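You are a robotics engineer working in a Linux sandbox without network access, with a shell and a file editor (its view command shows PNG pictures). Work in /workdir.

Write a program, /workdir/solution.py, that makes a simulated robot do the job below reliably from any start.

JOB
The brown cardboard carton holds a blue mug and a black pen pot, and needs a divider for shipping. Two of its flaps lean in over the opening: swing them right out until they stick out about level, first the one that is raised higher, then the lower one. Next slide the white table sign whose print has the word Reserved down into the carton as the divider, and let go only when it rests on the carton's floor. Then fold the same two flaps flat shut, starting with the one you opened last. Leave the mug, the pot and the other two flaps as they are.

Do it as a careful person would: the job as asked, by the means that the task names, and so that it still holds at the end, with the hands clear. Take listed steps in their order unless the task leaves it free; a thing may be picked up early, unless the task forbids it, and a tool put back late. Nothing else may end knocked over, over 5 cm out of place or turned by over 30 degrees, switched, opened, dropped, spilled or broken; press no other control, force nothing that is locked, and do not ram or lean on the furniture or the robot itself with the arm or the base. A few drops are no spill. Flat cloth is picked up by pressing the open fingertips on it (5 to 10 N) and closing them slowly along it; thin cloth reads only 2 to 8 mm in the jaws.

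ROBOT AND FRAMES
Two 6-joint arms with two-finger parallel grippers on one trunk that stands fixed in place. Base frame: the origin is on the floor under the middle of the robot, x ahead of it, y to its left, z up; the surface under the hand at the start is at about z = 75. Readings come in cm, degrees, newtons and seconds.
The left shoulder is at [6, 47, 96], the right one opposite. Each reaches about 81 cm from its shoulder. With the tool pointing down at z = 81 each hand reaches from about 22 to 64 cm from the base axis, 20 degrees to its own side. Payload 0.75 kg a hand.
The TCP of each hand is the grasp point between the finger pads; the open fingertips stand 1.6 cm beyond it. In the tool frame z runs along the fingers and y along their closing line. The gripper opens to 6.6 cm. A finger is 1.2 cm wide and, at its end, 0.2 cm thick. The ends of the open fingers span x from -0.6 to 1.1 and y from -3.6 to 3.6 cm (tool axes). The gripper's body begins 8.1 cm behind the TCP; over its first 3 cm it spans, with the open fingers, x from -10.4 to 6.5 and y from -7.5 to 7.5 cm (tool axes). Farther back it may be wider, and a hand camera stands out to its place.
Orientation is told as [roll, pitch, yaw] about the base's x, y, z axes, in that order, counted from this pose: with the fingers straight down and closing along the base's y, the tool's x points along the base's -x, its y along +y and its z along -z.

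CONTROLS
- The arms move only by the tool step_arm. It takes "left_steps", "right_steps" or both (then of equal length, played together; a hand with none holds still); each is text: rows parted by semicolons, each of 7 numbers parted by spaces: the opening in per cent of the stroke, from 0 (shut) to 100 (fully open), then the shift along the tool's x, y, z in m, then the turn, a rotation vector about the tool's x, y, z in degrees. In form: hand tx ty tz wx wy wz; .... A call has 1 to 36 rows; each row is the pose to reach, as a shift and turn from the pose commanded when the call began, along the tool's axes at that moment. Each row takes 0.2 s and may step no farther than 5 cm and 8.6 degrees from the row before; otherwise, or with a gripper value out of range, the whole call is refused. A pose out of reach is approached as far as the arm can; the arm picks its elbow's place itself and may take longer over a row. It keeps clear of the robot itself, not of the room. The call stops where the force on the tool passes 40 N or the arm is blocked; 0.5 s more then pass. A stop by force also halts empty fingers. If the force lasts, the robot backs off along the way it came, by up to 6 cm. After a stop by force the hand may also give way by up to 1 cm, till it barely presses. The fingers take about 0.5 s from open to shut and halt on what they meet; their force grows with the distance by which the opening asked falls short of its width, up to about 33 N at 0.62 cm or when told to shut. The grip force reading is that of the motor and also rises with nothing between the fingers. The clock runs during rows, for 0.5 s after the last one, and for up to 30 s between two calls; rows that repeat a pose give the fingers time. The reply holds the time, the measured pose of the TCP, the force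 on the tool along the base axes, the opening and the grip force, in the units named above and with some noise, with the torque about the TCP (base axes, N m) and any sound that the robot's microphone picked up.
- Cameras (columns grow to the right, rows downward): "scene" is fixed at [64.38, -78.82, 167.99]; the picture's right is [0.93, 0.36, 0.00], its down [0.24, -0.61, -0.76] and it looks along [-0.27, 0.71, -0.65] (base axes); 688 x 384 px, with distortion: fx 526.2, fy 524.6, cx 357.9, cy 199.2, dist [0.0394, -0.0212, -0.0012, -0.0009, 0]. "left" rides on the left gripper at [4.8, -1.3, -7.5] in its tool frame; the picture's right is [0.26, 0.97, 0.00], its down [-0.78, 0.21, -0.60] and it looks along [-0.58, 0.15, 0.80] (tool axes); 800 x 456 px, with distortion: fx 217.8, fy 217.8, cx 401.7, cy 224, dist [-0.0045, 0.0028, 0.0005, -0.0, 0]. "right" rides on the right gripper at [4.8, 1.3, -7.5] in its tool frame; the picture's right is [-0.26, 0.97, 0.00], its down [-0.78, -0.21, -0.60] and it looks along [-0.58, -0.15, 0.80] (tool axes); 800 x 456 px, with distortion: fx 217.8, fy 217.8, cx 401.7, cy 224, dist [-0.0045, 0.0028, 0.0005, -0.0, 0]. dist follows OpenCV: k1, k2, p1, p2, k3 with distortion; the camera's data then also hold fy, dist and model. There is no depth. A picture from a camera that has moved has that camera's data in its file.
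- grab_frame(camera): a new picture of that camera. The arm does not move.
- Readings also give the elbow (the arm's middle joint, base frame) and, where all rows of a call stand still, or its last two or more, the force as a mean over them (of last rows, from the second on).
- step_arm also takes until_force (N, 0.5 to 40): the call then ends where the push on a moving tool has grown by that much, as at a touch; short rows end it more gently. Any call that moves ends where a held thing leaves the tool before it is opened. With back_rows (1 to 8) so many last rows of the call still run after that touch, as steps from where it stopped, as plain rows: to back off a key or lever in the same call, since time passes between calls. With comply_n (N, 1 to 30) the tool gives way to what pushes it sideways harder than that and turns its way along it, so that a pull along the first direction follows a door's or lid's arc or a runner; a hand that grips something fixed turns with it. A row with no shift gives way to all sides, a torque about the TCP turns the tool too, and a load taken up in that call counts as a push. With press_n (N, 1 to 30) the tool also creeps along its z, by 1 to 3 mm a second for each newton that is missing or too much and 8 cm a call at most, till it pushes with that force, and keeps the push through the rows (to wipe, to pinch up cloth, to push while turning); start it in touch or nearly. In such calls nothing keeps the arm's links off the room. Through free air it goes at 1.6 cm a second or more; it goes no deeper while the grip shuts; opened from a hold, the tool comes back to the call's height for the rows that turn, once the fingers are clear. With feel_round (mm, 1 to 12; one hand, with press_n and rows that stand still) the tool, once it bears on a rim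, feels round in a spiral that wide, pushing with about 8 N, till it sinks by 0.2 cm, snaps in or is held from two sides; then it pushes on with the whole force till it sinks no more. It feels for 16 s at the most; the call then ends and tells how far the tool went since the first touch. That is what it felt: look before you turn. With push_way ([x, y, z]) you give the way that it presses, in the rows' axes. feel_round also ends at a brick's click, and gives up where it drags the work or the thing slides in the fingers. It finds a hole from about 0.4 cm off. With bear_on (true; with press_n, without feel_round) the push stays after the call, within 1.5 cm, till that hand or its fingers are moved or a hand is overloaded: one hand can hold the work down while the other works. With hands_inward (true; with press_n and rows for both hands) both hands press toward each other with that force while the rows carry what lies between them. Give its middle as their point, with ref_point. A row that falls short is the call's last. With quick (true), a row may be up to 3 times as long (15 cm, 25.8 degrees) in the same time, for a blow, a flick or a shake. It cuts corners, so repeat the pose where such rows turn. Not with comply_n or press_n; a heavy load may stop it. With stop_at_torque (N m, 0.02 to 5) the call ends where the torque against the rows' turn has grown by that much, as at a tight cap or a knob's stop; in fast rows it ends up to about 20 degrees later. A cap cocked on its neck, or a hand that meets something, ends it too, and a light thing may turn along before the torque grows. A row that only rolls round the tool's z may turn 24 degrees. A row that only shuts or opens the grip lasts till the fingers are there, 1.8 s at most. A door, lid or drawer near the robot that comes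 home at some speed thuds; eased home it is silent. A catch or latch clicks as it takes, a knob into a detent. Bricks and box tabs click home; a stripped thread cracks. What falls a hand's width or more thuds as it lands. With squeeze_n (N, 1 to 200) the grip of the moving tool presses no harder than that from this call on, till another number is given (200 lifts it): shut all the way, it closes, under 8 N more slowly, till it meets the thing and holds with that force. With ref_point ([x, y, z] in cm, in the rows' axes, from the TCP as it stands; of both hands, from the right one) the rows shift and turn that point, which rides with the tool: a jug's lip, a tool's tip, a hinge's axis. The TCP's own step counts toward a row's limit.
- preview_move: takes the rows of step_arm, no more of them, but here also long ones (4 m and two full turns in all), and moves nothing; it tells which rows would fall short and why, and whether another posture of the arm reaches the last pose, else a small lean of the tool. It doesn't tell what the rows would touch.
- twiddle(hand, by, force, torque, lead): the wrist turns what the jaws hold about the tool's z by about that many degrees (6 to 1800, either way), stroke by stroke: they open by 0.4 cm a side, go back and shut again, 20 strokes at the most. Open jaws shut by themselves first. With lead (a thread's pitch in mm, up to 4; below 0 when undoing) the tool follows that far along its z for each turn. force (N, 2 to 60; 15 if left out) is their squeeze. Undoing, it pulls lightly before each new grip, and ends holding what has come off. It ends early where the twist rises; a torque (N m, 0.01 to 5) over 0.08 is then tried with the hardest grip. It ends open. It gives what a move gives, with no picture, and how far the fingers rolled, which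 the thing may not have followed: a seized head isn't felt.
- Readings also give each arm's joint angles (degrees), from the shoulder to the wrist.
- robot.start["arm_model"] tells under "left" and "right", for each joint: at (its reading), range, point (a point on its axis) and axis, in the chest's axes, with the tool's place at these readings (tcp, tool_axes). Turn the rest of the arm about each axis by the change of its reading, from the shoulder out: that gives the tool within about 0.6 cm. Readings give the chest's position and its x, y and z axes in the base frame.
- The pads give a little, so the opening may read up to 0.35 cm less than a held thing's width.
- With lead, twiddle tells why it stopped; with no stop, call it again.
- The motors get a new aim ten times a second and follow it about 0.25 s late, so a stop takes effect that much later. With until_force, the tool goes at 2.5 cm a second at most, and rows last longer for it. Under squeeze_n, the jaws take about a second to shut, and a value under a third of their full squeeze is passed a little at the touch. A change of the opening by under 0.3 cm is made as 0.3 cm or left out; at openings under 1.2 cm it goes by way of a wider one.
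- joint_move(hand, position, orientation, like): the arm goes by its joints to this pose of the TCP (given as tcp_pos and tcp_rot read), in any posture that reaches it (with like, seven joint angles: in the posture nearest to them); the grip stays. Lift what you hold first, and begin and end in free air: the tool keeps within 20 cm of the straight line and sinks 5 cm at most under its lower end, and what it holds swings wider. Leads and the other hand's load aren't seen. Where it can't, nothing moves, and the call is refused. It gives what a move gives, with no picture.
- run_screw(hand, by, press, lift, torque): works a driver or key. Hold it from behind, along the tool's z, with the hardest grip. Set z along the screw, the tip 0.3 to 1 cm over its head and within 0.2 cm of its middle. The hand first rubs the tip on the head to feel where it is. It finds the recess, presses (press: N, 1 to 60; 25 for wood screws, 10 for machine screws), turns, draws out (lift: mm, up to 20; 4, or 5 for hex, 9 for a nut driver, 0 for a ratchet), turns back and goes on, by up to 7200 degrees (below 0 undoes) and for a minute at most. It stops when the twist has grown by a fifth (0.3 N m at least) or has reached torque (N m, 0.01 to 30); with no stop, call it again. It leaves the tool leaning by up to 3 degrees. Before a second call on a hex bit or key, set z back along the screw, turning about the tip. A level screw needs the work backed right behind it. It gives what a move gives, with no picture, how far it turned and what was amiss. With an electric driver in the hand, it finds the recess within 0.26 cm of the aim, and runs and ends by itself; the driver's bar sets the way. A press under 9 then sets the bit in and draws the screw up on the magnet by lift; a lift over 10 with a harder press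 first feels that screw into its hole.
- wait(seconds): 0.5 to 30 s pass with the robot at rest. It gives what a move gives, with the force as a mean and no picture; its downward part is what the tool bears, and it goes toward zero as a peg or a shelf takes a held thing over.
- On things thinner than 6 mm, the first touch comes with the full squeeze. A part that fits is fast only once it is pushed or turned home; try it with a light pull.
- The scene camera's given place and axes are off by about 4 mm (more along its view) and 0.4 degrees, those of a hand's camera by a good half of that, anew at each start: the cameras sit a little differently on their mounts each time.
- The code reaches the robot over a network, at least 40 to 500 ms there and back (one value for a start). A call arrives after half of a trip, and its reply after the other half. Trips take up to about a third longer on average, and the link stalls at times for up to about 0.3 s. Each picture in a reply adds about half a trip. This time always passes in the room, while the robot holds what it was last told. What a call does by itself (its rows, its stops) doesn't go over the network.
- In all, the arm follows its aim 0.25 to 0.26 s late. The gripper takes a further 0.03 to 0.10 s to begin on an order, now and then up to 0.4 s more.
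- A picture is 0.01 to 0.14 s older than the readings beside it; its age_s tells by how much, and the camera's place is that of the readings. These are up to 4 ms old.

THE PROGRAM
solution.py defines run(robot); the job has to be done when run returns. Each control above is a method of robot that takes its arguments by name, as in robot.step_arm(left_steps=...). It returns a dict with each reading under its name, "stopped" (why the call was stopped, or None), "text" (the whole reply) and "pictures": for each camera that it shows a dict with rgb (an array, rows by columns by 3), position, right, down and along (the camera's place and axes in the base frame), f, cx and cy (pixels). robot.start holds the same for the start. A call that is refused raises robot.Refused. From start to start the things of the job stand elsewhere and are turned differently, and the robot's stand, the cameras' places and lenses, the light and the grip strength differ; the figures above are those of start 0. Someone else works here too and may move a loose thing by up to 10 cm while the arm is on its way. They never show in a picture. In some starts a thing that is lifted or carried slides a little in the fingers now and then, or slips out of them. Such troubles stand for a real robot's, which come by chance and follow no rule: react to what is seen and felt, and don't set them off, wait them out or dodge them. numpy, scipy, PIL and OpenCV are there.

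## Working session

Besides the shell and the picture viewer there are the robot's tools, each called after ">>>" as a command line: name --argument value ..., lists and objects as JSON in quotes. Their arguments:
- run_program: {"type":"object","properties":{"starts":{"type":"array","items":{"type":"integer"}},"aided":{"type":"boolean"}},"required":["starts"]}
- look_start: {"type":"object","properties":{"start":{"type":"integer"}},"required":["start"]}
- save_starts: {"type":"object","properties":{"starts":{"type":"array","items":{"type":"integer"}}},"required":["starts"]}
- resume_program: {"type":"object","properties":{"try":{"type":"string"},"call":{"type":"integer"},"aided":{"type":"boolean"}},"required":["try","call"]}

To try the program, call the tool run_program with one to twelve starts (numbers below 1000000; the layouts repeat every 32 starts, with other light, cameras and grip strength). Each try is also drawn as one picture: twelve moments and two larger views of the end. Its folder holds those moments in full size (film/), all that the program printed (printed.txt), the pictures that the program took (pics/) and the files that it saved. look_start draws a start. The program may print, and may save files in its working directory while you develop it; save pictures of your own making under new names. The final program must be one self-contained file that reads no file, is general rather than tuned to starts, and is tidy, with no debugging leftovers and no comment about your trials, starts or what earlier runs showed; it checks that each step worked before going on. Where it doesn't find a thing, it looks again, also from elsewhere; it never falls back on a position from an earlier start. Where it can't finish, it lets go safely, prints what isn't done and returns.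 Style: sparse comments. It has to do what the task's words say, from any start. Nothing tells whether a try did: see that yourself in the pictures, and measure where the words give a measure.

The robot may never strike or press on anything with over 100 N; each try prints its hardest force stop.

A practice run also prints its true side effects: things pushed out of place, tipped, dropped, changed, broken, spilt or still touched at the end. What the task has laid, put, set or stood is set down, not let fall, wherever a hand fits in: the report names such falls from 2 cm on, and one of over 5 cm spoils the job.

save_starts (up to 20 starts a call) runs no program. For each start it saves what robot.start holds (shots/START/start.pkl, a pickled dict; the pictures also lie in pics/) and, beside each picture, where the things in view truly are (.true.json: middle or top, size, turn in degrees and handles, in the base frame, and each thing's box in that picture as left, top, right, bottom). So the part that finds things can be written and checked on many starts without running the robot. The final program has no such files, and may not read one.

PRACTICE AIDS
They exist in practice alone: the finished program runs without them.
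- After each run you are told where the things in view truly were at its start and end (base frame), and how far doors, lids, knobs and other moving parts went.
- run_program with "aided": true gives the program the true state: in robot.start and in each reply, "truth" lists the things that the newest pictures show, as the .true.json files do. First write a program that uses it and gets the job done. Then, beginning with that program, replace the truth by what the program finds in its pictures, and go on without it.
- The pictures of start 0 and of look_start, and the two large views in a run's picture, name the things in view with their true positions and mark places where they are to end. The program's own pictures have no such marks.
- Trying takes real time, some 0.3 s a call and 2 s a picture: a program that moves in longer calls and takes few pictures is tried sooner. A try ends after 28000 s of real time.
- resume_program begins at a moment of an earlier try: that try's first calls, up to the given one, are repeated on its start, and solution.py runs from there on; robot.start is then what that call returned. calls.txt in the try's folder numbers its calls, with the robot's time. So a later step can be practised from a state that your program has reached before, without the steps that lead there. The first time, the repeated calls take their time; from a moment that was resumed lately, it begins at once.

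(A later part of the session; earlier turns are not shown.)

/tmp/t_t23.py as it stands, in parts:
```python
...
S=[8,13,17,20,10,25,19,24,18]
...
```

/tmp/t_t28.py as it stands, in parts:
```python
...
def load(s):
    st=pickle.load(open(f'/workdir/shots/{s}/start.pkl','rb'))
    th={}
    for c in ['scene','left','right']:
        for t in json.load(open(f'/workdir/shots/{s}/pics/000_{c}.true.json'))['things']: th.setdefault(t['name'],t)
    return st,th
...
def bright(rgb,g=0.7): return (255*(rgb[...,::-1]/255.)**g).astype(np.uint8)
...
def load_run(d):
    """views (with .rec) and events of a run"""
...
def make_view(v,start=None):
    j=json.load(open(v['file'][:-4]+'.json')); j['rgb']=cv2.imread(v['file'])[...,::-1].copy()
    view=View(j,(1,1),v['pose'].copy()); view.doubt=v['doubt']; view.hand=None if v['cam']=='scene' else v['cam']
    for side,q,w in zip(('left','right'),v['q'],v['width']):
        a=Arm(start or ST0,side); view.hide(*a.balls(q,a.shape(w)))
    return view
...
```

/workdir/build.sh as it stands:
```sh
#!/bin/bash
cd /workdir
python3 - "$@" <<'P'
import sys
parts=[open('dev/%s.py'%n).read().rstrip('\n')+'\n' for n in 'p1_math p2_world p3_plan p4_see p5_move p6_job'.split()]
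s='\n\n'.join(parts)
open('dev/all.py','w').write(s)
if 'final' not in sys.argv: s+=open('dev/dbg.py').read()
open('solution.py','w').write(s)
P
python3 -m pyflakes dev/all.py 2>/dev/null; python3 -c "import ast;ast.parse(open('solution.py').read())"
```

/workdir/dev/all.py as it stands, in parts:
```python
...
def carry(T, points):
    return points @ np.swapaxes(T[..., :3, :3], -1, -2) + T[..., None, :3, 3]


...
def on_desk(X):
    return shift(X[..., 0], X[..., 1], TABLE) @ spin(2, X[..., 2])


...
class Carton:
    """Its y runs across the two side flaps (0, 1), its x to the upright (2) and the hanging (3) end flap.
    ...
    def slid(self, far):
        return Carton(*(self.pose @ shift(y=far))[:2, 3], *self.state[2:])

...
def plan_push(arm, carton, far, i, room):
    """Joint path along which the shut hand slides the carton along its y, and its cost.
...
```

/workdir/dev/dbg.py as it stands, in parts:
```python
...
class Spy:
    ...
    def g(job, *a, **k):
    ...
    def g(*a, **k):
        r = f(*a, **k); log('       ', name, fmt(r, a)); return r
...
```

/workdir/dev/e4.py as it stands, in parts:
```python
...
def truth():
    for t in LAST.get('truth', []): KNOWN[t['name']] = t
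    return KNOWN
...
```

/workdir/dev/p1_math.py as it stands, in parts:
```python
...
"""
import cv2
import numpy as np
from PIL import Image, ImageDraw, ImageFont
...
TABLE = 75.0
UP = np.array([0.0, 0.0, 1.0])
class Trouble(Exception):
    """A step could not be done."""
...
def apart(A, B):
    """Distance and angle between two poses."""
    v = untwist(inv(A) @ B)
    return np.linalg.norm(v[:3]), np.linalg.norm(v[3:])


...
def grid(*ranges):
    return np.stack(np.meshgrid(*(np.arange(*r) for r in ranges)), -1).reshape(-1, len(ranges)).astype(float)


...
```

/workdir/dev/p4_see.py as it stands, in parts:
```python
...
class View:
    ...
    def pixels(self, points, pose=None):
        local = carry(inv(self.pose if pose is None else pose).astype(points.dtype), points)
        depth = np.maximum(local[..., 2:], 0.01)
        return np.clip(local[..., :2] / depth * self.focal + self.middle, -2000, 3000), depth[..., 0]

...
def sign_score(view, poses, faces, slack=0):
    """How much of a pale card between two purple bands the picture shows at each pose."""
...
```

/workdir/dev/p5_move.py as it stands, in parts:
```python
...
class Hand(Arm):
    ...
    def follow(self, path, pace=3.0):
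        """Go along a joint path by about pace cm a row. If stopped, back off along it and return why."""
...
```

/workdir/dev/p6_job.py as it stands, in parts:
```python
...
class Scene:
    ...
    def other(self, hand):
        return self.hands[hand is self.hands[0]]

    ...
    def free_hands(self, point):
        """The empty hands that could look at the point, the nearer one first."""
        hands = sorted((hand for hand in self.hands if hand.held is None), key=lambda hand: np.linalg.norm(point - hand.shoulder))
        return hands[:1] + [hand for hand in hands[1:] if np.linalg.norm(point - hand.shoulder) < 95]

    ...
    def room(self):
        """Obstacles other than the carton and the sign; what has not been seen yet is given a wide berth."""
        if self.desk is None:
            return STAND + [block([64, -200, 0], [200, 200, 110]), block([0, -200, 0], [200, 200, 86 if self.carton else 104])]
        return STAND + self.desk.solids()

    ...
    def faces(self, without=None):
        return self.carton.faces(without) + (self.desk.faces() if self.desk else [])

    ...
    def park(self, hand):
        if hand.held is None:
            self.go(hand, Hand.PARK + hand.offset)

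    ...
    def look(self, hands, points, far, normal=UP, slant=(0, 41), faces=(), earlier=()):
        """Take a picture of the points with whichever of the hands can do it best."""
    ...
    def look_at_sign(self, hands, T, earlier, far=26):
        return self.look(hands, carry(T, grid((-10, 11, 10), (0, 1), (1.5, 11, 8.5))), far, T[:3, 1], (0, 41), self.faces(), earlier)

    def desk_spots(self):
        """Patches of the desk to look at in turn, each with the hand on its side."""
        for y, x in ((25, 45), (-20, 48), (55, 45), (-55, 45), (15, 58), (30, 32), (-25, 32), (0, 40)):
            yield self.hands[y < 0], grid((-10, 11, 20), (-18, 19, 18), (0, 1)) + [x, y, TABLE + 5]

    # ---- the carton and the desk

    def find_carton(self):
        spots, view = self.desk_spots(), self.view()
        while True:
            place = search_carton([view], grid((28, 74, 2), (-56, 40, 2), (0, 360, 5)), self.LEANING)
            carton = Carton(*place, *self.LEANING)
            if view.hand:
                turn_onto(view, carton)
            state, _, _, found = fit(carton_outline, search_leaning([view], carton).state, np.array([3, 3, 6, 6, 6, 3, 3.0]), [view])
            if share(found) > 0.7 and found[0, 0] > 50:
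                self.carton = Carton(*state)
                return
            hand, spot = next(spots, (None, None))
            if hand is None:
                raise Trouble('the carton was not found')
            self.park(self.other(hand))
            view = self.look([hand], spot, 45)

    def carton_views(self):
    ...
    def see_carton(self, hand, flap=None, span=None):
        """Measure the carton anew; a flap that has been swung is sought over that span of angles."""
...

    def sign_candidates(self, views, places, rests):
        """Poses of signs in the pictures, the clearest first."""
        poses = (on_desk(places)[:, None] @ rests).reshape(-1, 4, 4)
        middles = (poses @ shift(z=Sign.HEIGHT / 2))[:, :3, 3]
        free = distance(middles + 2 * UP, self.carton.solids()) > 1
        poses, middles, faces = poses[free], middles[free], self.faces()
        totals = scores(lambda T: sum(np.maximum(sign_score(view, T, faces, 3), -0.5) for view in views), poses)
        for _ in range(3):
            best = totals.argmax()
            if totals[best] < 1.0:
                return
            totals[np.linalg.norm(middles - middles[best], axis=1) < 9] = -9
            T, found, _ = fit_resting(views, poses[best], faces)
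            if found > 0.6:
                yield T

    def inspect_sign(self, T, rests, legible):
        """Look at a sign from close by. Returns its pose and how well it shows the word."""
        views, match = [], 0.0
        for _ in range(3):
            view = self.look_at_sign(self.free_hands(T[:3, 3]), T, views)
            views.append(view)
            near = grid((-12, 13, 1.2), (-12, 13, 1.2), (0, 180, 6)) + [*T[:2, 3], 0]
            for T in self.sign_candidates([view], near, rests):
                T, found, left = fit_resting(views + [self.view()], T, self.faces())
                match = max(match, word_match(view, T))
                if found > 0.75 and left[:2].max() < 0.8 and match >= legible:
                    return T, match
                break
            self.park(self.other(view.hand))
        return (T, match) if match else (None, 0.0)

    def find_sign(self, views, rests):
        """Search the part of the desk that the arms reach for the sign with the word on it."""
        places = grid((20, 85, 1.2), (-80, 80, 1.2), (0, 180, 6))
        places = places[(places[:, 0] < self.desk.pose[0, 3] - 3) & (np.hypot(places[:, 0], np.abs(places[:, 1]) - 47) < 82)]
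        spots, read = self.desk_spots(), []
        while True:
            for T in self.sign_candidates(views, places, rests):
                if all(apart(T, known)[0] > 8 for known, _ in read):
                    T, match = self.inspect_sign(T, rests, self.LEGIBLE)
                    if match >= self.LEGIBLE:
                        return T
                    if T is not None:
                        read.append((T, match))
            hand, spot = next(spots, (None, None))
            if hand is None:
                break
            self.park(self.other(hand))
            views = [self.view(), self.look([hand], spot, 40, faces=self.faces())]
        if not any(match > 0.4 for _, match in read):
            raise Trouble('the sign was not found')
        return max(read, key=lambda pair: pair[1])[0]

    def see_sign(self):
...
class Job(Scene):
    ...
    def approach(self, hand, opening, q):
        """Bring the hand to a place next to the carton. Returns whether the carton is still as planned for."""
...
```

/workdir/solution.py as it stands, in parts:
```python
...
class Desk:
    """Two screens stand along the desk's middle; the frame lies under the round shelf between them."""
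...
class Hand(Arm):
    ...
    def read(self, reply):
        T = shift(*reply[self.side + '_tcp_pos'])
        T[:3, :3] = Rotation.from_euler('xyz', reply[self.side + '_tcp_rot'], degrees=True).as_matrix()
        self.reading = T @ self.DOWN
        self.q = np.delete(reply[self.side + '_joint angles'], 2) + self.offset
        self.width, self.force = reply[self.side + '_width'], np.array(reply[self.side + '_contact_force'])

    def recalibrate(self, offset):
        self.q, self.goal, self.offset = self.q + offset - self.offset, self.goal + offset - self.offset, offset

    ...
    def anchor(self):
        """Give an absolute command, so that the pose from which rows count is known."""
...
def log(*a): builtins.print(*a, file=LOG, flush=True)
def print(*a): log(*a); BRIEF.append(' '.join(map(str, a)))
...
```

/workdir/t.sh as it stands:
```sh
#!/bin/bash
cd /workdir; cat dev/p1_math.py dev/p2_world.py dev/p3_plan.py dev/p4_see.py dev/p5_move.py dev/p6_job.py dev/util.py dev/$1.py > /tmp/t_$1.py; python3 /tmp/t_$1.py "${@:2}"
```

>>> run_program --starts '[13,8,3,10]' --aided true

```text
start 13: the program ran to its end; ended at 489 s after 188 calls; force stops 0; side effects: none; picture: runs/011_start13/film.png
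truly, at the start (base frame, cm): carton near flap middle [59.5, -21.1, 94.0], turned to -35.1 degrees (shut -90.0, open 104.0); carton far flap middle [41.6, -15.3, 91.9], turned to -60.2 degrees (shut -90.0, open 72.0); table sign middle [39.9, 30.5, 80.4], turned -17.0 degrees; carton wall flap middle [54.1, -4.1, 96.6], turned to 3.0 degrees (shut -90.0, open 3.0); rubber stamp middle [33.0, -77.0, 78.9], turned -90.0 degrees; pen pot middle [52.6, -8.9, 80.3], turned 72.0 degrees; place card middle [25.0, -68.2, 75.1], turned -92.0 degrees; ink pad middle [26.4, -92.0, 75.6], turned -90.0 degrees; ink pad lid middle [33.9, -92.0, 75.5], turned to 178.0 degrees (shut 0.0, open 178.0); open carton middle [49.6, -17.9, 82.0], turned 72.0 degrees; mug middle [44.9, -26.4, 80.1], turned 162.0 degrees
truly, at the end (base frame, cm): carton near flap middle [55.9, -19.6, 88.5], turned to -90.0 degrees (shut -90.0, open 104.0); carton far flap middle [41.6, -15.2, 88.5], turned to -90.0 degrees (shut -90.0, open 72.0); table sign middle [48.8, -17.1, 80.8], turned 163.0 degrees; carton room flap middle [43.2, -35.6, 84.8], turned to 130.3 degrees (shut -90.0, open 128.0); place card middle [25.0, -51.2, 75.1], turned -85.0 degrees
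truly, parts that move: carton near flap turns from -90 (shut) to 104 (open) degrees: -35.1 at the start, -90 to 98.7 on the way, -90 at the end; carton far flap turns from -90 (shut) to 72 (open) degrees: -60.2 at the start, -90 to 97.5 on the way, -90 at the end; carton wall flap turns from -90 (shut) to 3 (open) degrees: 3 at the start, 3 to 3.4 on the way, 3.4 at the end; ink pad lid turns from 0 (shut) to 178 (open) degrees: 178 at the start, 178 to 178 on the way, 178 at the end; carton room flap turns from -90 (shut) to 128 (open) degrees: 128.2 at the start, 128.2 to 130.3 on the way, 130.3 at the end; right cable flap turns from 0 (shut) to 100 (open) degrees: -0 at the start, -0 to -0 on the way, -0 at the end; back leaf of the table 9 card turns from 0 (shut) to 180 (open) degrees: -0 at the start, -0 to -0 on the way, -0 at the end; back leaf of the table 8 card turns from 0 (shut) to 180 (open) degrees: -0 at the start, -0 to -0 on the way, -0 at the end
slide | f0>97 | f1>98 | pick | hand_over | set_down | f1>-0 | f1>-90 | f0>-90 | slide | 188 calls 489 s

start 8: the program ran to its end; ended at 489 s after 199 calls; force stops 0; side effects: none; picture: runs/011_start8/film.png
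truly, at the start (base frame, cm): carton near flap middle [42.5, -17.6, 94.0], turned to -35.1 degrees (shut -90.0, open 104.0); carton far flap middle [55.7, -30.9, 91.9], turned to -60.2 degrees (shut -90.0, open 72.0); table sign middle [47.8, 9.8, 80.4], turned -37.0 degrees; carton wall flap middle [39.5, -35.3, 96.6], turned to 3.0 degrees (shut -90.0, open 3.0); pen pot middle [43.1, -31.7, 80.3], turned -135.0 degrees; open carton middle [49.8, -25.0, 82.0], turned -135.0 degrees; mug middle [57.8, -19.6, 80.1], turned -45.0 degrees
truly, at the end (base frame, cm): carton near flap middle [43.4, -20.1, 88.5], turned to -90.0 degrees (shut -90.0, open 104.0); carton far flap middle [54.0, -30.7, 88.5], turned to -90.0 degrees (shut -90.0, open 72.0); table sign middle [48.7, -24.9, 80.8], turned -45.0 degrees; carton wall flap middle [38.2, -36.0, 96.6], turned to 6.1 degrees (shut -90.0, open 3.0)
truly, parts that move: carton near flap turns from -90 (shut) to 104 (open) degrees: -35.1 at the start, -90 to 104.9 on the way, -90 at the end; carton far flap turns from -90 (shut) to 72 (open) degrees: -60.2 at the start, -90 to 96.5 on the way, -90 at the end; carton wall flap turns from -90 (shut) to 3 (open) degrees: 3 at the start, 3 to 6.1 on the way, 6.1 at the end; carton room flap turns from -90 (shut) to 128 (open) degrees: 128.2 at the start, 128.2 to 132.3 on the way, 132.3 at the end; right cable flap turns from 0 (shut) to 100 (open) degrees: -0 at the start, -0 to -0 on the way, -0 at the end
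f0>98 | pick | set_down | set_aside | slide | f1>96 | pick | hand_over | set_down | f1>-89 | !! 179 step_arm ['heard: thud'] | f0>-90 | slide | 199 calls 489 s

start 3: the program ran to its end; ended at 374 s after 132 calls; force stops 0; side effects: none; picture: runs/011_start3/film.png
truly, at the start (base frame, cm): carton near flap middle [37.7, 0.7, 94.0], turned to -35.1 degrees (shut -90.0, open 104.0); carton far flap middle [41.5, -17.7, 91.9], turned to -60.2 degrees (shut -90.0, open 72.0); table sign middle [46.9, 37.9, 80.4], turned -124.0 degrees; carton top [39.8, -9.5, 75.4], turned -168.0 degrees; carton wall flap middle [25.6, -12.5, 96.6], turned to 3.0 degrees (shut -90.0, open 3.0); pen pot middle [30.5, -11.4, 80.3], turned -168.0 degrees; open carton middle [39.8, -9.5, 82.0], turned -168.0 degrees; mug middle [49.5, -9.3, 80.1], turned -78.0 degrees; carton room flap middle [58.6, -5.6, 85.0], turned to 128.2 degrees (shut -90.0, open 128.0); place card middle [35.0, -47.2, 75.1], turned -85.0 degrees
truly, at the end (base frame, cm): carton near flap middle [38.3, -2.2, 88.5], turned to -90.0 degrees (shut -90.0, open 104.0); carton far flap middle [41.3, -16.9, 88.5], turned to -90.0 degrees (shut -90.0, open 72.0); table sign middle [39.0, -9.3, 80.8], turned 102.0 degrees; carton wall flap middle [25.5, -12.5, 96.6], turned to 3.1 degrees (shut -90.0, open 3.0); place card middle [35.0, -47.2, 75.1], turned -85.0 degrees
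truly, parts that move: carton near flap turns from -90 (shut) to 104 (open) degrees: -35.1 at the start, -90 to 99.7 on the way, -90 at the end; carton far flap turns from -90 (shut) to 72 (open) degrees: -60.2 at the start, -90 to 95.5 on the way, -90 at the end; carton wall flap turns from -90 (shut) to 3 (open) degrees: 3 at the start, 3 to 3.1 on the way, 3.1 at the end; carton room flap turns from -90 (shut) to 128 (open) degrees: 128.2 at the start, 128.2 to 128.8 on the way, 128.8 at the end; right cable flap turns from 0 (shut) to 100 (open) degrees: -0 at the start, -0 to -0 on the way, -0 at the end
f0>98 | f1>95 | pick | set_down | f1>-89 | !! 123 step_arm ['heard: thud'] | f0>-90 | slide | 132 calls 374 s

start 10: the program ran to its end; ended at 174 s after 70 calls; force stops 0; side effects: none; picture: runs/011_start10/film.png
truly, at the start (base frame, cm): carton near flap middle [59.4, -3.8, 94.0], turned to -35.1 degrees (shut -90.0, open 104.0); carton far flap middle [50.2, -20.1, 91.9], turned to -60.2 degrees (shut -90.0, open 72.0); table sign middle [29.0, 19.8, 80.4], turned 96.0 degrees; carton wall flap middle [41.6, -5.6, 96.6], turned to 3.0 degrees (shut -90.0, open 3.0); open carton middle [54.3, -12.8, 82.0], turned 150.0 degrees
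truly, at the end (base frame, cm): carton near flap middle [59.4, -3.8, 94.0], turned to -35.1 degrees (shut -90.0, open 104.0); carton far flap middle [50.2, -20.1, 91.9], turned to -60.2 degrees (shut -90.0, open 72.0); table sign middle [29.0, 19.8, 80.4], turned 96.0 degrees; place card middle [25.0, -51.0, 75.1], turned -85.0 degrees
truly, parts that move: carton near flap turns from -90 (shut) to 104 (open) degrees: -35.1 at the start, -35.1 to -35.1 on the way, -35.1 at the end; carton far flap turns from -90 (shut) to 72 (open) degrees: -60.2 at the start, -60.2 to -60.2 on the way, -60.2 at the end; carton wall flap turns from -90 (shut) to 3 (open) degrees: 3 at the start, 3 to 3 on the way, 3 at the end; carton room flap turns from -90 (shut) to 128 (open) degrees: 128.2 at the start, 128.2 to 128.2 on the way, 128.2 at the end; back leaf of the table 9 card turns from 0 (shut) to 180 (open) degrees: -0 at the start, -0 to -0 on the way, -0 at the end
Not done (the sign was not found): finding the things, opening the flaps, standing the sign in the carton, shutting the flaps, sliding the carton back. | 70 calls 174 s
```

```bash
cd /workdir && cut -c1-170 runs/011_start10/log.txt; echo; grep -v "^     " runs/011_start8/log.txt | cut -c1-170; grep "plan_push\|room_needed" runs/011_start8/log.txt
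```

```text
   5   12s find_carton()  C [ 54.4 -11.9 150.4 -36.5 -67.6   1.6 126.9] dC [ 0.1  0.9 -0.1] true [-35.1, -60.2, 3.0] [5s]
  31   88s calibrate()  C [ 54.3 -12.2 150.4 -36.  -59.4   2.3 127.3] dC [-0.   0.6 -0.2] true [-35.1, -60.2, 3.0] [1s]
     offsets [array([ 0.7, -0.2, -0.1, -2.9,  0.2, -0.8]), array([ 0.1, -0.1, -0.1,  1.4, -0.4, -0.1])] scene [ 0.5 -0.1 -0.6  0.3 -0.4  0.2] 7
  31   88s find_desk()  C [ 54.3 -12.2 150.4 -36.  -59.4   2.3 127.3] dC [-0.   0.6 -0.2] true [-35.1, -60.2, 3.0] [2s]
     desk [ 77.9 -45.8]
        fit_sign [ 57.2 -66.9  75.    0.    0.  138.7] share 0.16 left [1.4 1.  0.  0.1 0.1 2.4]
        fit_sign [28.9 21.2 75.  -0.  -0.  96.9] share 0.50 left [0.9 0.7 0.  0.1 0.1 0.8]
        fit_sign [ 28.4 -45.8  75.   -0.   -0.   94.4] share 0.26 left [1.7 1.  0.  0.1 0.1 1.3]
        fit_sign [ 61.    0.3  75.   -0.    0.  150.1] share 0.46 left [0.4 0.3 0.  0.1 0.1 1.2]
        fit_sign [ 68.3  -5.5  75.   -0.    0.  150.8] share 0.42 left [0.4 0.3 0.  0.1 0.1 1.9]
        fit_sign [ 60.8  -0.8  75.    0.    0.  150. ] share 0.00 left [2.  2.  0.1 0.1 0.1 6. ]
        fit_sign [ 69.2  -5.6  75.    0.    0.  144. ] share 0.00 left [2.  2.  0.1 0.1 0.1 6. ]
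        fit_sign [ 59.2   1.2  75.   -0.   -0.  150. ] share 0.48 left [0.4 0.3 0.  0.1 0.1 1.1]
        fit_sign [27.2 20.8 75.   0.   0.  78. ] share 0.00 left [2.  2.  0.1 0.1 0.1 6. ]
        fit_sign [ 65.8  -3.3  75.    0.    0.  142.9] share 0.32 left [0.5 0.3 0.  0.1 0.1 1.8]
        fit_sign [ 60.   -0.7  75.   -0.    0.  149.9] share 0.36 left [0.4 0.3 0.  0.1 0.1 1.4]
        fit_sign [25.  23.9 75.  -0.  -0.  62.8] share 0.25 left [0.5 0.4 0.  0.1 0.1 1.6]
        fit_sign [28.6 20.9 75.   0.   0.  96.6] share 0.36 left [1.7 0.3 0.  0.1 0.1 1. ]
        fit_sign [ 66.1  -4.2  75.    0.   -0.  149.8] share 0.44 left [0.5 0.3 0.  0.1 0.1 1.5]
        fit_sign [29.3 19.9 75.  -0.  -0.  96.4] share 0.59 left [1.2 0.3 0.  0.1 0.1 0.7]
        fit_sign [ 56.3   2.1  75.    0.    0.  158.7] share 0.30 left [2.  0.4 0.  0.1 0.1 1.8]
        fit_sign [ 24.6 -75.8  75.    0.   -0.   66.8] share 0.25 left [1.7 1.3 0.  0.1 0.1 1.7]
        fit_sign [ 33.2 -64.4  75.    0.    0.   24. ] share 0.00 left [2.  2.  0.1 0.1 0.1 6. ]
        fit_sign [ 28.6 -50.4  75.   -0.   -0.   94.7] share 0.26 left [1.8 1.  0.  0.1 0.1 1.4]
  69  168s find_sign() raised C [ 54.3 -12.2 150.4 -36.  -59.4   2.3 127.3] dC [-0.   0.6 -0.2] true [-35.1, -60.2, 3.0] [118s]
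Not done (the sign was not found): finding the things, opening the flaps, standing the sign in the carton, shutting the flaps, sliding the carton back.

   5    9s find_carton()  C [ 49.6 -25.1 224.6 -37.  -49.1   3.  127.9] dC [-0.2 -0.1 -0.4] true [-35.1, -60.2, 3.0] [6s]
  29   79s calibrate()  C [ 50.  -25.  225.  -36.3 -61.    2.4 128.1] dC [ 0.2 -0.   0. ] true [-35.1, -60.2, 3.0] [1s]
  29   79s find_desk()  C [ 50.  -25.  225.  -36.3 -61.    2.4 128.1] dC [ 0.2 -0.   0. ] true [-35.1, -60.2, 3.0] [2s]
  33   94s inspect_sign(1,)  C [ 50.  -25.  225.  -36.3 -61.    2.4 128.1] dC [ 0.2 -0.   0. ] true [-35.1, -60.2, 3.0] [17s]
  33   94s find_sign()  C [ 50.  -25.  225.  -36.3 -61.    2.4 128.1] dC [ 0.2 -0.   0. ] true [-35.1, -60.2, 3.0] [24s]
  48  125s see_carton(0,)  C [ 49.9 -25.1 225.1  98.3 -60.7   2.7 127.5] dC [ 0.1 -0.1  0.1] true [97.2, -60.3, 3.0] dS [ 0.8  0.5 -0. ] yaw 0 tilt 0/0 [20s]
  48  125s stroke(0, 95)  C [ 49.9 -25.1 225.1  98.3 -60.7   2.7 127.5] dC [ 0.1 -0.1  0.1] true [97.2, -60.3, 3.0] dS [ 0.8  0.5 -0. ] yaw 0 tilt 0/0 [45s]
  55  147s take()  C [ 49.9 -25.1 225.1  98.3 -60.7   2.7 127.5] dC [ 0.1 -0.1  0.1] true [97.2, -60.3, 3.0] dS [ 0.9  0.7 -0. ] yaw 0 tilt 0/0 [12s]
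  58  150s pick(0,)  C [ 49.9 -25.1 225.1  98.3 -60.7   2.7 127.5] dC [ 0.1 -0.1  0.1] true [97.2, -60.3, 3.0] dS [ 0.4 -0.1  0. ] yaw 0 tilt 0/0 [26s]
  77  180s inspect_sign(0,)  C [ 49.9 -25.1 225.1  98.3 -60.7   2.7 127.5] dC [ 0.1 -0.1  0.1] true [97.2, -60.3, 3.0] [9s]
  77  180s see_sign()  C [ 49.9 -25.1 225.1  98.3 -60.7   2.7 127.5] dC [ 0.1 -0.1  0.1] true [97.2, -60.3, 3.0] dS [-0.4 -0.5 -0. ] yaw 0 tilt 0/0 [9s]
  77  180s set_down()  C [ 49.9 -25.1 225.1  98.3 -60.7   2.7 127.5] dC [ 0.1 -0.1  0.1] true [97.2, -60.3, 3.0] dS [-0.4 -0.5 -0. ] yaw 0 tilt 0/0 [39s]
  77  180s set_aside()  C [ 49.9 -25.1 225.1  98.3 -60.7   2.7 127.5] dC [ 0.1 -0.1  0.1] true [97.2, -60.3, 3.0] dS [-0.4 -0.5 -0. ] yaw 0 tilt 0/0 [40s]
  91  222s see_carton()  C [ 42.4 -18.6 221.7  99.9 -61.9   3.3 128.6] dC [ 0.  -0.1  0.1] true [104.4, -61.8, 3.8] dS [-0.4 -0.5 -0. ] yaw 0 tilt 0/0 [12s]
  91  222s slide(-10, 1)  C [ 42.4 -18.6 221.7  99.9 -61.9   3.3 128.6] dC [ 0.  -0.1  0.1] true [104.4, -61.8, 3.8] dS [-0.4 -0.5 -0. ] yaw 0 tilt 0/0 [50s]
 105  248s see_carton(1,)  C [ 42.4 -18.5 221.8 106.1  95.6   3.3 128.8] dC [-0.   0.   0.2] true [104.6, 96.4, 3.8] dS [-0.4 -0.5 -0. ] yaw 0 tilt 0/0 [17s]
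 105  248s stroke(1, 95)  C [ 42.4 -18.5 221.8 106.1  95.6   3.3 128.8] dC [-0.   0.   0.2] true [104.6, 96.4, 3.8] dS [-0.4 -0.5 -0. ] yaw 0 tilt 0/0 [38s]
 109  263s inspect_sign(0,)  C [ 42.4 -18.5 221.8 106.1  95.6   3.3 128.8] dC [-0.   0.   0.2] true [104.6, 96.4, 3.8] [14s]
 109  263s see_sign()  C [ 42.4 -18.5 221.8 106.1  95.6   3.3 128.8] dC [-0.   0.   0.2] true [104.6, 96.4, 3.8] dS [-0.1 -0.4 -0. ] yaw -0 tilt 0/0 [14s]
 116  281s take()  C [ 42.4 -18.5 221.8 106.1  95.6   3.3 128.8] dC [-0.   0.   0.2] true [104.6, 96.4, 3.8] dS [-0.1 -0.8 -0. ] yaw -0 tilt 0/0 [12s]
 119  284s pick()  C [ 42.4 -18.5 221.8 106.1  95.6   3.3 128.8] dC [-0.   0.   0.2] true [104.6, 96.4, 3.8] dS [-0.2 -0.4  0. ] yaw -0 tilt 0/0 [22s]
 125  304s see_held()  C [ 42.4 -18.5 221.8 106.1  95.6   3.3 128.8] dC [-0.   0.   0.2] true [104.6, 96.4, 3.8] dS [ 0.3 -0.  -0. ] yaw -0 tilt 2/0 [14s]
 131  319s take()  C [ 42.4 -18.5 221.8 106.1  95.6   3.3 128.8] dC [-0.   0.   0.2] true [104.6, 96.4, 3.8] dS [ 0.4 -0.1  0.2] yaw 1 tilt 2/1 [19s]
 133  322s hand_over()  C [ 42.4 -18.5 221.8 106.1  95.6   3.3 128.8] dC [-0.   0.   0.2] true [104.6, 96.4, 3.8] dS [0.2 0.1 0.4] yaw 1 tilt 2/0 [53s]
 137  330s see_held()  C [ 42.4 -18.5 221.8 106.1  95.6   3.3 128.8] dC [-0.   0.   0.2] true [104.6, 96.4, 3.8] dS [ 0.3 -0.1 -0.1] yaw -1 tilt 0/0 [13s]
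 154  358s set_down()  C [ 42.4 -18.5 221.8 106.1  95.6   3.3 128.8] dC [-0.   0.   0.2] true [104.7, 96.5, 3.8] dS [-0.3 -0.2 -0.4] yaw -0 tilt 0/0 [29s]
 171  404s see_carton(1,)  C [ 42.4 -18.5 221.4 106.  -89.5   3.3 128.9] dC [-0.  -0.  -0.2] true [104.9, -90.0, 3.8] dS [-0.3 -0.2 -0.4] yaw -0 tilt 0/0 [19s]
 171  404s stroke(1, -92)  C [ 42.4 -18.5 221.4 106.  -89.5   3.3 128.9] dC [-0.  -0.  -0.2] true [104.9, -90.0, 3.8] dS [-0.3 -0.2 -0.4] yaw -0 tilt 0/0 [59s]
!! 179 step_arm ['heard: thud']
 187  452s see_carton(0,)  C [ 42.5 -18.6 221.4 -89.7 -89.8   3.3 129.2] dC [ 0.1 -0.1 -0.2] true [-90.0, -90.0, 3.8] dS [-0.3 -0.2 -0.4] yaw -0 tilt 0/0 [16s]
 187  452s stroke(0, -92)  C [ 42.5 -18.6 221.4 -89.7 -89.8   3.3 129.2] dC [ 0.1 -0.1 -0.2] true [-90.0, -90.0, 3.8] dS [-0.3 -0.2 -0.4] yaw -0 tilt 0/0 [61s]
 198  484s see_carton()  C [ 48.7 -25.7 225.1 -88.5 -89.4   4.6 130.8] dC [ 0.  -0.3  0.1] true [-90.0, -90.0, 6.1] dS [-6.3  6.4 -0.4] yaw -3 tilt 0/0 [8s]
 198  484s slide(0, 2)  C [ 48.7 -25.7 225.1 -88.5 -89.4   4.6 130.8] dC [ 0.  -0.3  0.1] true [-90.0, -90.0, 6.1] dS [-0.1 -0.7 -0.4] yaw 1 tilt 0/0 [36s]
        room_needed -10.5
        plan_push cost 74.5 left far -10.5 flap 0
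        plan_push cost 1040.6 left far -10.5 flap 1
        plan_push cost 0.3 right far -10.5 flap 0
        plan_push cost 4.1 right far -10.5 flap 1
        plan_push cost 0.0 left far 9.8 flap 0
        plan_push cost 0.0 right far 9.8 flap 0
```

View /workdir/runs/011_start8/film.png

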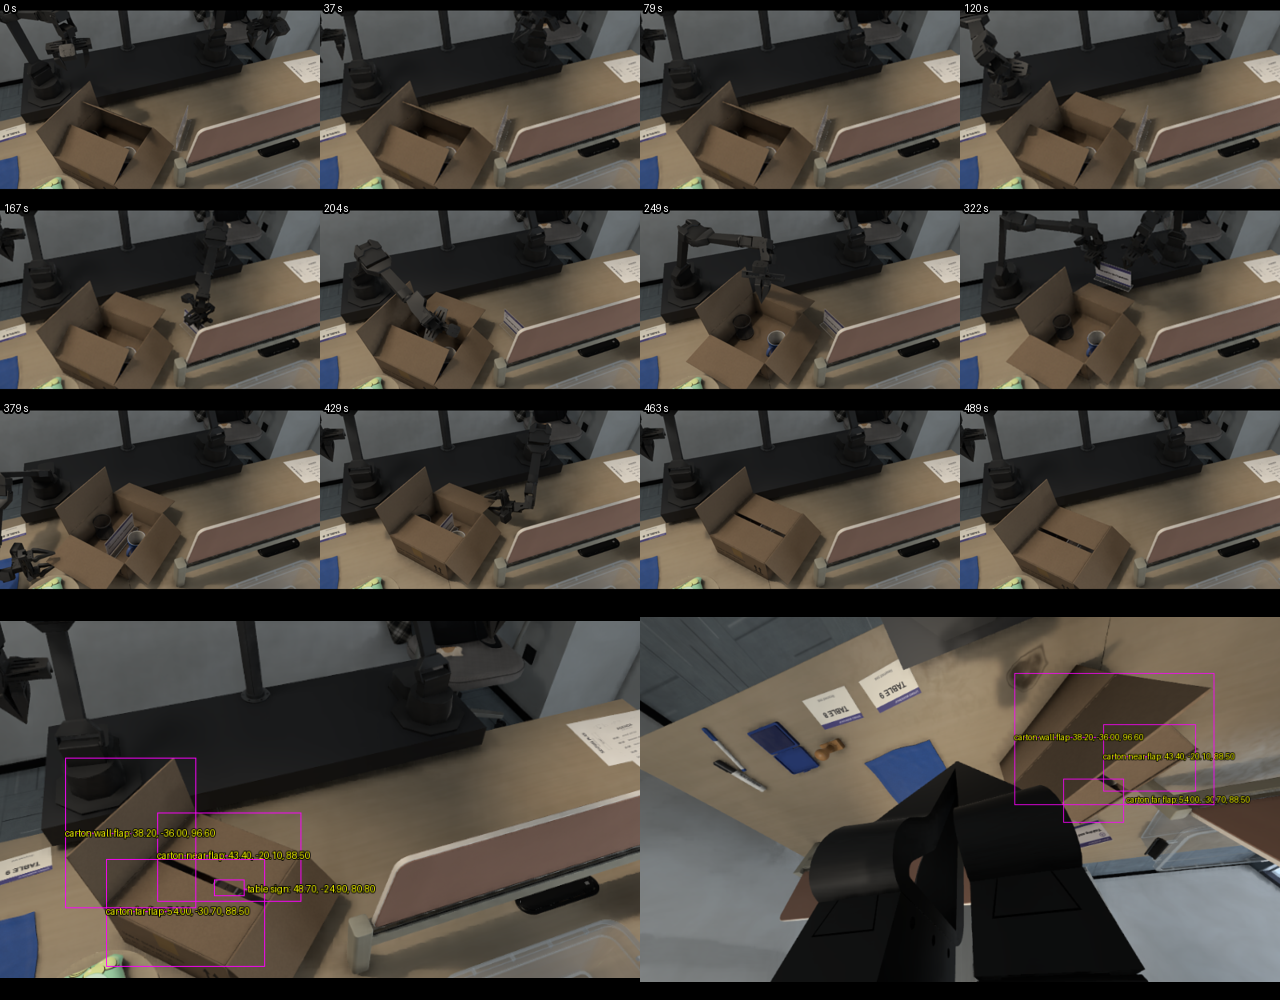

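```bash
cd /workdir && cat > dev/t34.py <<'E'
V,E=load_run(sys.argv[1]); ev=[e for e in E if e['name']=='find_desk'][0]
C=Carton(*ev['carton']); g=E[-1]['truth']['table sign']; S=on_desk(np.array([*g['centre'][:2],g['yaw']]))
ims=[]
for v in V:
    if v['cam']=='scene' and v['n']>8: continue
    view=make_view(v); im=bright(view.rgb).copy()
    sc=sign_score(view,S[None],C.faces(),3)[0]
    P=view.pixels(carry(S,np.array([[-10,0,0],[10,0,0],[10,0,10.8],[-10,0,10.8]])))[0]
    for p in P: cv2.circle(im,tuple(int(x) for x in p),3,(0,255,0),1)
    cv2.putText(im,'%d %s %.1f'%(v['n'],v['cam'],sc),(5,30),0,1,(0,255,255),2)
    ims.append(cv2.resize(im,(533,304),interpolation=cv2.INTER_AREA))
ims=ims[1:13]
while len(ims)%3: ims.append(0*ims[0])
cv2.imwrite('/tmp/m.png',np.vstack([np.hstack(ims[k:k+3]) for k in range(0,len(ims),3)]))
E
./t.sh t34 011_start10
```

```text
(no output)
```

View /tmp/m.png

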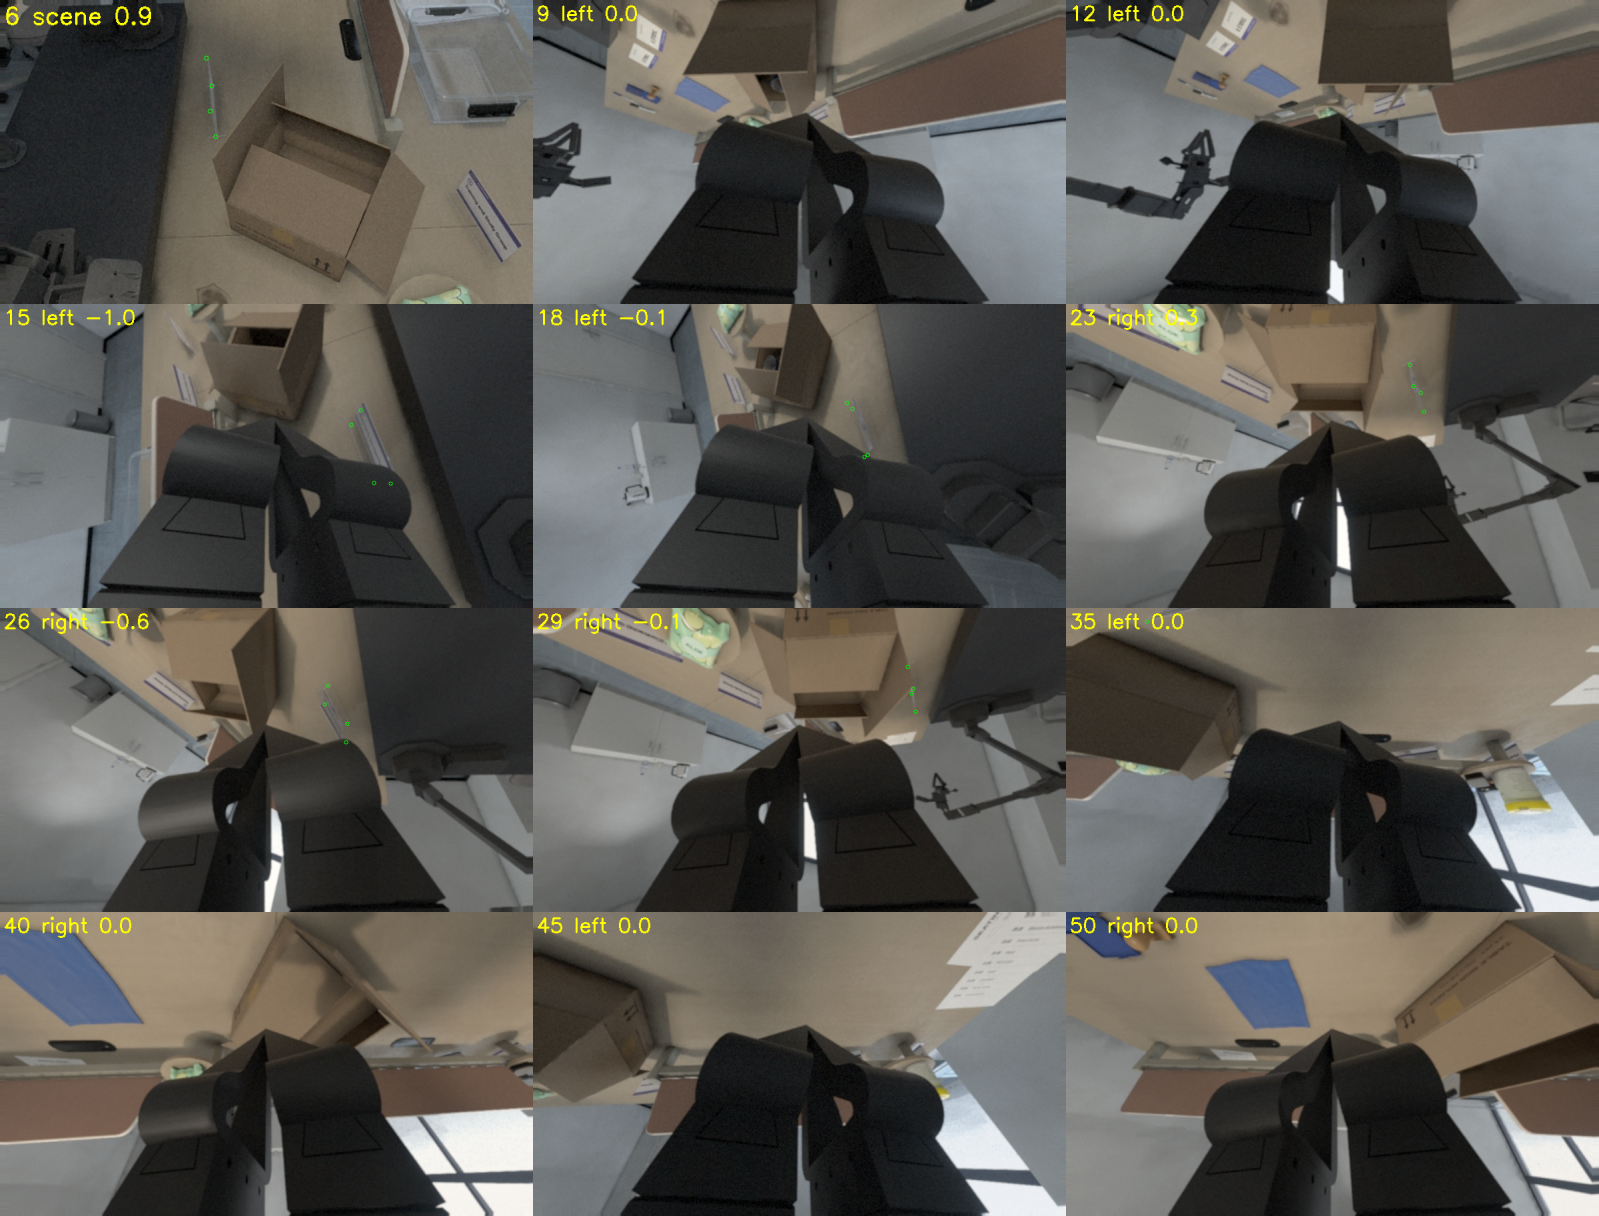

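```bash
cd /workdir && python3 - <<'E'
p=open('dev/p6_job.py').read()
a=p.index('    def desk_spots'); b=p.index('    # ---- the carton and the desk')
p=p[:a]+'''    def desk_views(self):
        """Pictures of one strip of the desk after another, and then of each again from elsewhere."""
        views = []
        for x, y in [(34, 25), (56, 25), (34, -30), (56, -30), (45, 55), (45, 0)] * 2:
            hand = self.hands[y < 0 or (y == 0 and len(views) < 6)]
            self.park(self.other(hand))
            strip = grid((-11, 12, 11), (-24, 25, 16), (0, 1)) + [x, y, TABLE + 5]
            views.append(self.look([hand], strip, 48, UP, (10, 45), self.faces() if self.carton else [], views[-6:-5]))
            yield views[-1]

'''+p[b:]
p=p.replace('''        spots, view = self.desk_spots(), self.view()
        while True:
''','''        for view in chain([self.view()], self.desk_views()):
''')
p=p.replace('''            hand, spot = next(spots, (None, None))
            if hand is None:
                raise Trouble('the carton was not found')
            self.park(self.other(hand))
            view = self.look([hand], spot, 45)
''','''        raise Trouble('the carton was not found')
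''')
p=p.replace('''        spots, read = self.desk_spots(), []
        while True:
            for T in self.sign_candidates(views, places, rests):
                if all(apart(T, known)[0] > 8 for known, _ in read):
                    T, match = self.inspect_sign(T, rests, self.LEGIBLE)
                    if match >= self.LEGIBLE:
                        return T
                    if T is not None:
                        read.append((T, match))
            hand, spot = next(spots, (None, None))
            if hand is None:
                break
            self.park(self.other(hand))
            views = [self.view(), self.look([hand], spot, 40, faces=self.faces())]
        if not any(match > 0.4 for _, match in read):
            raise Trouble('the sign was not found')
        return max(read, key=lambda pair: pair[1])[0]
''','''        tried, best = [], (0.45, None)
        for views in chain([views], ([view, self.view()] for view in self.desk_views())):
            for T in self.sign_candidates(views, places, rests, 0.45):
                if sum(apart(T, other)[0] < 7 for other in tried) < 2:
                    tried.append(T)
                    T, match = self.inspect_sign(T, rests, self.LEGIBLE)
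                    if match >= self.LEGIBLE:
                        return T
                    best = max(best, (match, T), key=lambda pair: pair[0])
        if best[1] is None:
            raise Trouble('the sign was not found')
        return best[1]
''')
p=p.replace("def sign_candidates(self, views, places, rests):","def sign_candidates(self, views, places, rests, enough):")
p=p.replace('''            if found > 0.6:
                yield T''','''            if found > enough:
                yield T''')
p=p.replace("self.sign_candidates([view], near, rests):","self.sign_candidates([view], near, rests, 0.6):")
p=p.replace('''        for _ in range(3):
            view = self.look_at_sign(self.free_hands(T[:3, 3]), T, views)''','''        while len(views) < (3 if match else 1 if legible else 2):
            view = self.look_at_sign(self.free_hands(T[:3, 3]), T, views)''')
open('dev/p6_job.py','w').write(p)
p=open('dev/p1_math.py').read()
p=p.replace("import cv2\n","from itertools import chain\n\nimport cv2\n",1)
open('dev/p1_math.py','w').write(p)
E
cat > resume.sh <<'E'
#!/bin/bash
# resume.sh RUN N  < code using job
cd /workdir; ./build.sh
python3 - "$1" "$2" "$(cat)" <<'P'
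import sys,pickle,textwrap
V,E=pickle.load(open(f'runs/{sys.argv[1]}/log.pkl','rb'))
e=[e for e in E if e['n']==int(sys.argv[2])][-1]
st=pickle.load(open('shots/0/start.pkl','rb'))
open('solution.py','a').write('''
EV = pickle.loads(%r)
def _run(robot):
    job = Job(robot); JOB[:] = [job]
    job.carton, job.sign, job.scene, job.home, job.calibrated = Carton(*EV['carton']), EV['sign'], EV['scene'], EV['home'], True
    job.desk = Desk(*EV['desk'][:2, 3], np.degrees(np.arctan2(EV['desk'][1, 0], EV['desk'][0, 0]))); job.order = [0, 1]
    for h, o, held in zip(job.hands, EV['offsets'], EV['held']):
        h.recalibrate(o); h.held = held; h.opening = 0.0 if h.width < 1 else h.width; h.anchor()
%s
''' % (pickle.dumps(e), textwrap.indent(sys.argv[3], '    ')))
P
E
chmod +x resume.sh; sed -n 183,199p runs/011_start8/calls.txt | tr '\n' ';'
./resume.sh 011_start8 187 <<'E'
print(sorted(robot.start.keys()), list(robot.start['pictures']))
E
python3 - <<'E'
E
```

```text
183 446.9 s grab_frame;184 450.3 s step_arm;185 451.5 s step_arm;186 451.6 s grab_frame;187 451.8 s grab_frame;188 462.6 s step_arm;189 462.7 s grab_frame;190 469.7 s step_arm;191 469.8 s grab_frame;192 470.0 s grab_frame;193 475.6 s step_arm;194 476.9 s step_arm;195 482.8 s step_arm;196 484.1 s step_arm;197 484.2 s grab_frame;198 484.4 s grab_frame;199 489.0 s step_arm;
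```

>>> resume_program --try "011_start8" --call 187 --aided true

```text
start 8: the program ran to its end; ended at 452 s after 0 calls; force stops 0; side effects: carton was pushed out of place; picture: runs/012_start8/film.png
truly, at the start (base frame, cm): carton near flap middle [42.5, -17.6, 94.0], turned to -35.1 degrees (shut -90.0, open 104.0); carton far flap middle [55.7, -30.9, 91.9], turned to -60.2 degrees (shut -90.0, open 72.0); table sign middle [47.8, 9.8, 80.4], turned -37.0 degrees; carton wall flap middle [39.5, -35.3, 96.6], turned to 3.0 degrees (shut -90.0, open 3.0); pen pot middle [43.1, -31.7, 80.3], turned -135.0 degrees; open carton middle [49.8, -25.0, 82.0], turned -135.0 degrees; mug middle [57.8, -19.6, 80.1], turned -45.0 degrees
truly, at the end (base frame, cm): carton near flap middle [37.5, -12.9, 88.5], turned to -90.0 degrees (shut -90.0, open 104.0); carton far flap middle [47.4, -24.1, 88.5], turned to -90.0 degrees (shut -90.0, open 72.0); table sign middle [42.7, -18.3, 80.8], turned -48.0 degrees; carton room flap middle [56.7, -5.8, 84.8], turned to 130.2 degrees (shut -90.0, open 128.0); carton wall flap middle [31.5, -28.2, 96.6], turned to 3.8 degrees (shut -90.0, open 3.0); mug middle [50.9, -13.7, 80.1], turned -49.0 degrees; open carton middle [42.4, -18.5, 82.0], turned -138.0 degrees
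truly, parts that move: carton near flap turns from -90 (shut) to 104 (open) degrees: -35.1 at the start, -90 to 104.9 on the way, -90 at the end; carton far flap turns from -90 (shut) to 72 (open) degrees: -60.2 at the start, -90 to 96.5 on the way, -90 at the end; carton wall flap turns from -90 (shut) to 3 (open) degrees: 3 at the start, 3 to 3.8 on the way, 3.8 at the end; carton room flap turns from -90 (shut) to 128 (open) degrees: 128.2 at the start, 128.2 to 130.2 on the way, 130.2 at the end; right cable flap turns from 0 (shut) to 100 (open) degrees: -0 at the start, -0 to -0 on the way, -0 at the end
Traceback (most recent call last):
  File "solution.py", line 1758, in run
    try: _run(s)
         ~~~~^^^
  File "solution.py", line 1766, in _run
    job = Job(robot); JOB[:] = [job]
  File "solution.py", line 1131, in __init__
    self.hands = [Hand(robot, 'left'), Hand(robot, 'right')]
                  ~~~~^^^^^^^^^^^^^^^
  File "solution.py", line 988, in __init__
    self.mount = inv(self.tool(self.q)) @ camera_pose(robot.start['pictures'][side])
                                                      ~~~~~~~~~~~~~~~~~~~~~~~^^^^^^
KeyError: 'left'
 | 0 calls 452 s
```

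```bash
cd /workdir && python3 - <<'E'
p=open('resume.sh').read()
p=p.replace('''st=pickle.load(open('shots/0/start.pkl','rb'))
''','''st=pickle.load(open('shots/0/start.pkl','rb'))
for c in st['pictures'].values(): c.pop('rgb')
e['start']=st
''')
p=p.replace("    job = Job(robot); JOB[:] = [job]\n","    now, robot.start = robot.start, EV['start']\n    job = Job(robot); JOB[:] = [job]\n    now = robot.wait(seconds=0.5); robot.truth.update(EV['truth'])\n    for h in job.hands: h.read(now); h.goal = h.q\n")
open('resume.sh','w').write(p)
E
./resume.sh 011_start8 187 <<'E'
def ang():
    job.view(); t = robot.truth
    return np.array([t['carton %s flap' % k]['now'] for k in ('wall', 'room') if 'carton %s flap' % k in t])
print(ang())
hand = job.hands[1]
for pace in (0.15, 0.5, 1.5, 3.0):
    path, cost = plan_push(hand, job.carton, 3.0, 0, job.room())
    job.approach(hand, 0.0, path[0])
    a = ang()
    hand.follow(path[1:-1], pace); f = hand.force; job.touched = True
    hand.follow(path[-1:], 1.0)
    job.carton = job.carton.slid(3.0)
    job.see_carton(hand)
    print(pace, a, ang(), f, job.carton.state[:3])
E
```

```text
(no output)
```

>>> resume_program --try "011_start8" --call 187 --aided true

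```text
start 8: the program ran to its end; ended at 540 s after 54 calls; force stops 0; side effects: none; picture: runs/013_start8/film.png
truly, at the start (base frame, cm): carton near flap middle [42.5, -17.6, 94.0], turned to -35.1 degrees (shut -90.0, open 104.0); carton far flap middle [55.7, -30.9, 91.9], turned to -60.2 degrees (shut -90.0, open 72.0); table sign middle [47.8, 9.8, 80.4], turned -37.0 degrees; carton wall flap middle [39.5, -35.3, 96.6], turned to 3.0 degrees (shut -90.0, open 3.0); pen pot middle [43.1, -31.7, 80.3], turned -135.0 degrees; open carton middle [49.8, -25.0, 82.0], turned -135.0 degrees; mug middle [57.8, -19.6, 80.1], turned -45.0 degrees
truly, at the end (base frame, cm): carton near flap middle [43.7, -21.0, 88.5], turned to -90.0 degrees (shut -90.0, open 104.0); carton far flap middle [54.8, -31.1, 88.5], turned to -90.0 degrees (shut -90.0, open 72.0); table sign middle [49.2, -25.5, 80.8], turned -43.0 degrees; carton wall flap middle [39.2, -37.2, 96.6], turned to 6.4 degrees (shut -90.0, open 3.0)
truly, parts that move: carton near flap turns from -90 (shut) to 104 (open) degrees: -35.1 at the start, -90 to -35.1 on the way, -90 at the end; carton far flap turns from -90 (shut) to 72 (open) degrees: -60.2 at the start, -90 to -60.2 on the way, -90 at the end; carton wall flap turns from -90 (shut) to 3 (open) degrees: 3 at the start, 3 to 6.4 on the way, 6.4 at the end; carton room flap turns from -90 (shut) to 128 (open) degrees: 130.2 at the start, 130.2 to 141.2 on the way, 141.2 at the end
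[  3.8 130.2] | 0.15 [  3.8 130.2] [  3.9 130.3] [ 3.9 21.9 -7.3] [ 44.1 -20.5 223.3] | 0.5 [  3.9 130.3] [  4.5 130.7] [ 3.3 20.2 -8.6] [ 45.8 -22.3 224.3] | 1.5 [  4.5 130.7] [  5.5 134.7] [ 3.8 18.6 -6.9] [ 47.6 -24.1 226. ] | 3.0 [  5.5 134.7] [  6.4 141.2] [ 1.3 16.4 -7.9] [ 49.6 -26.  227.8] | 54 calls 539 s
```

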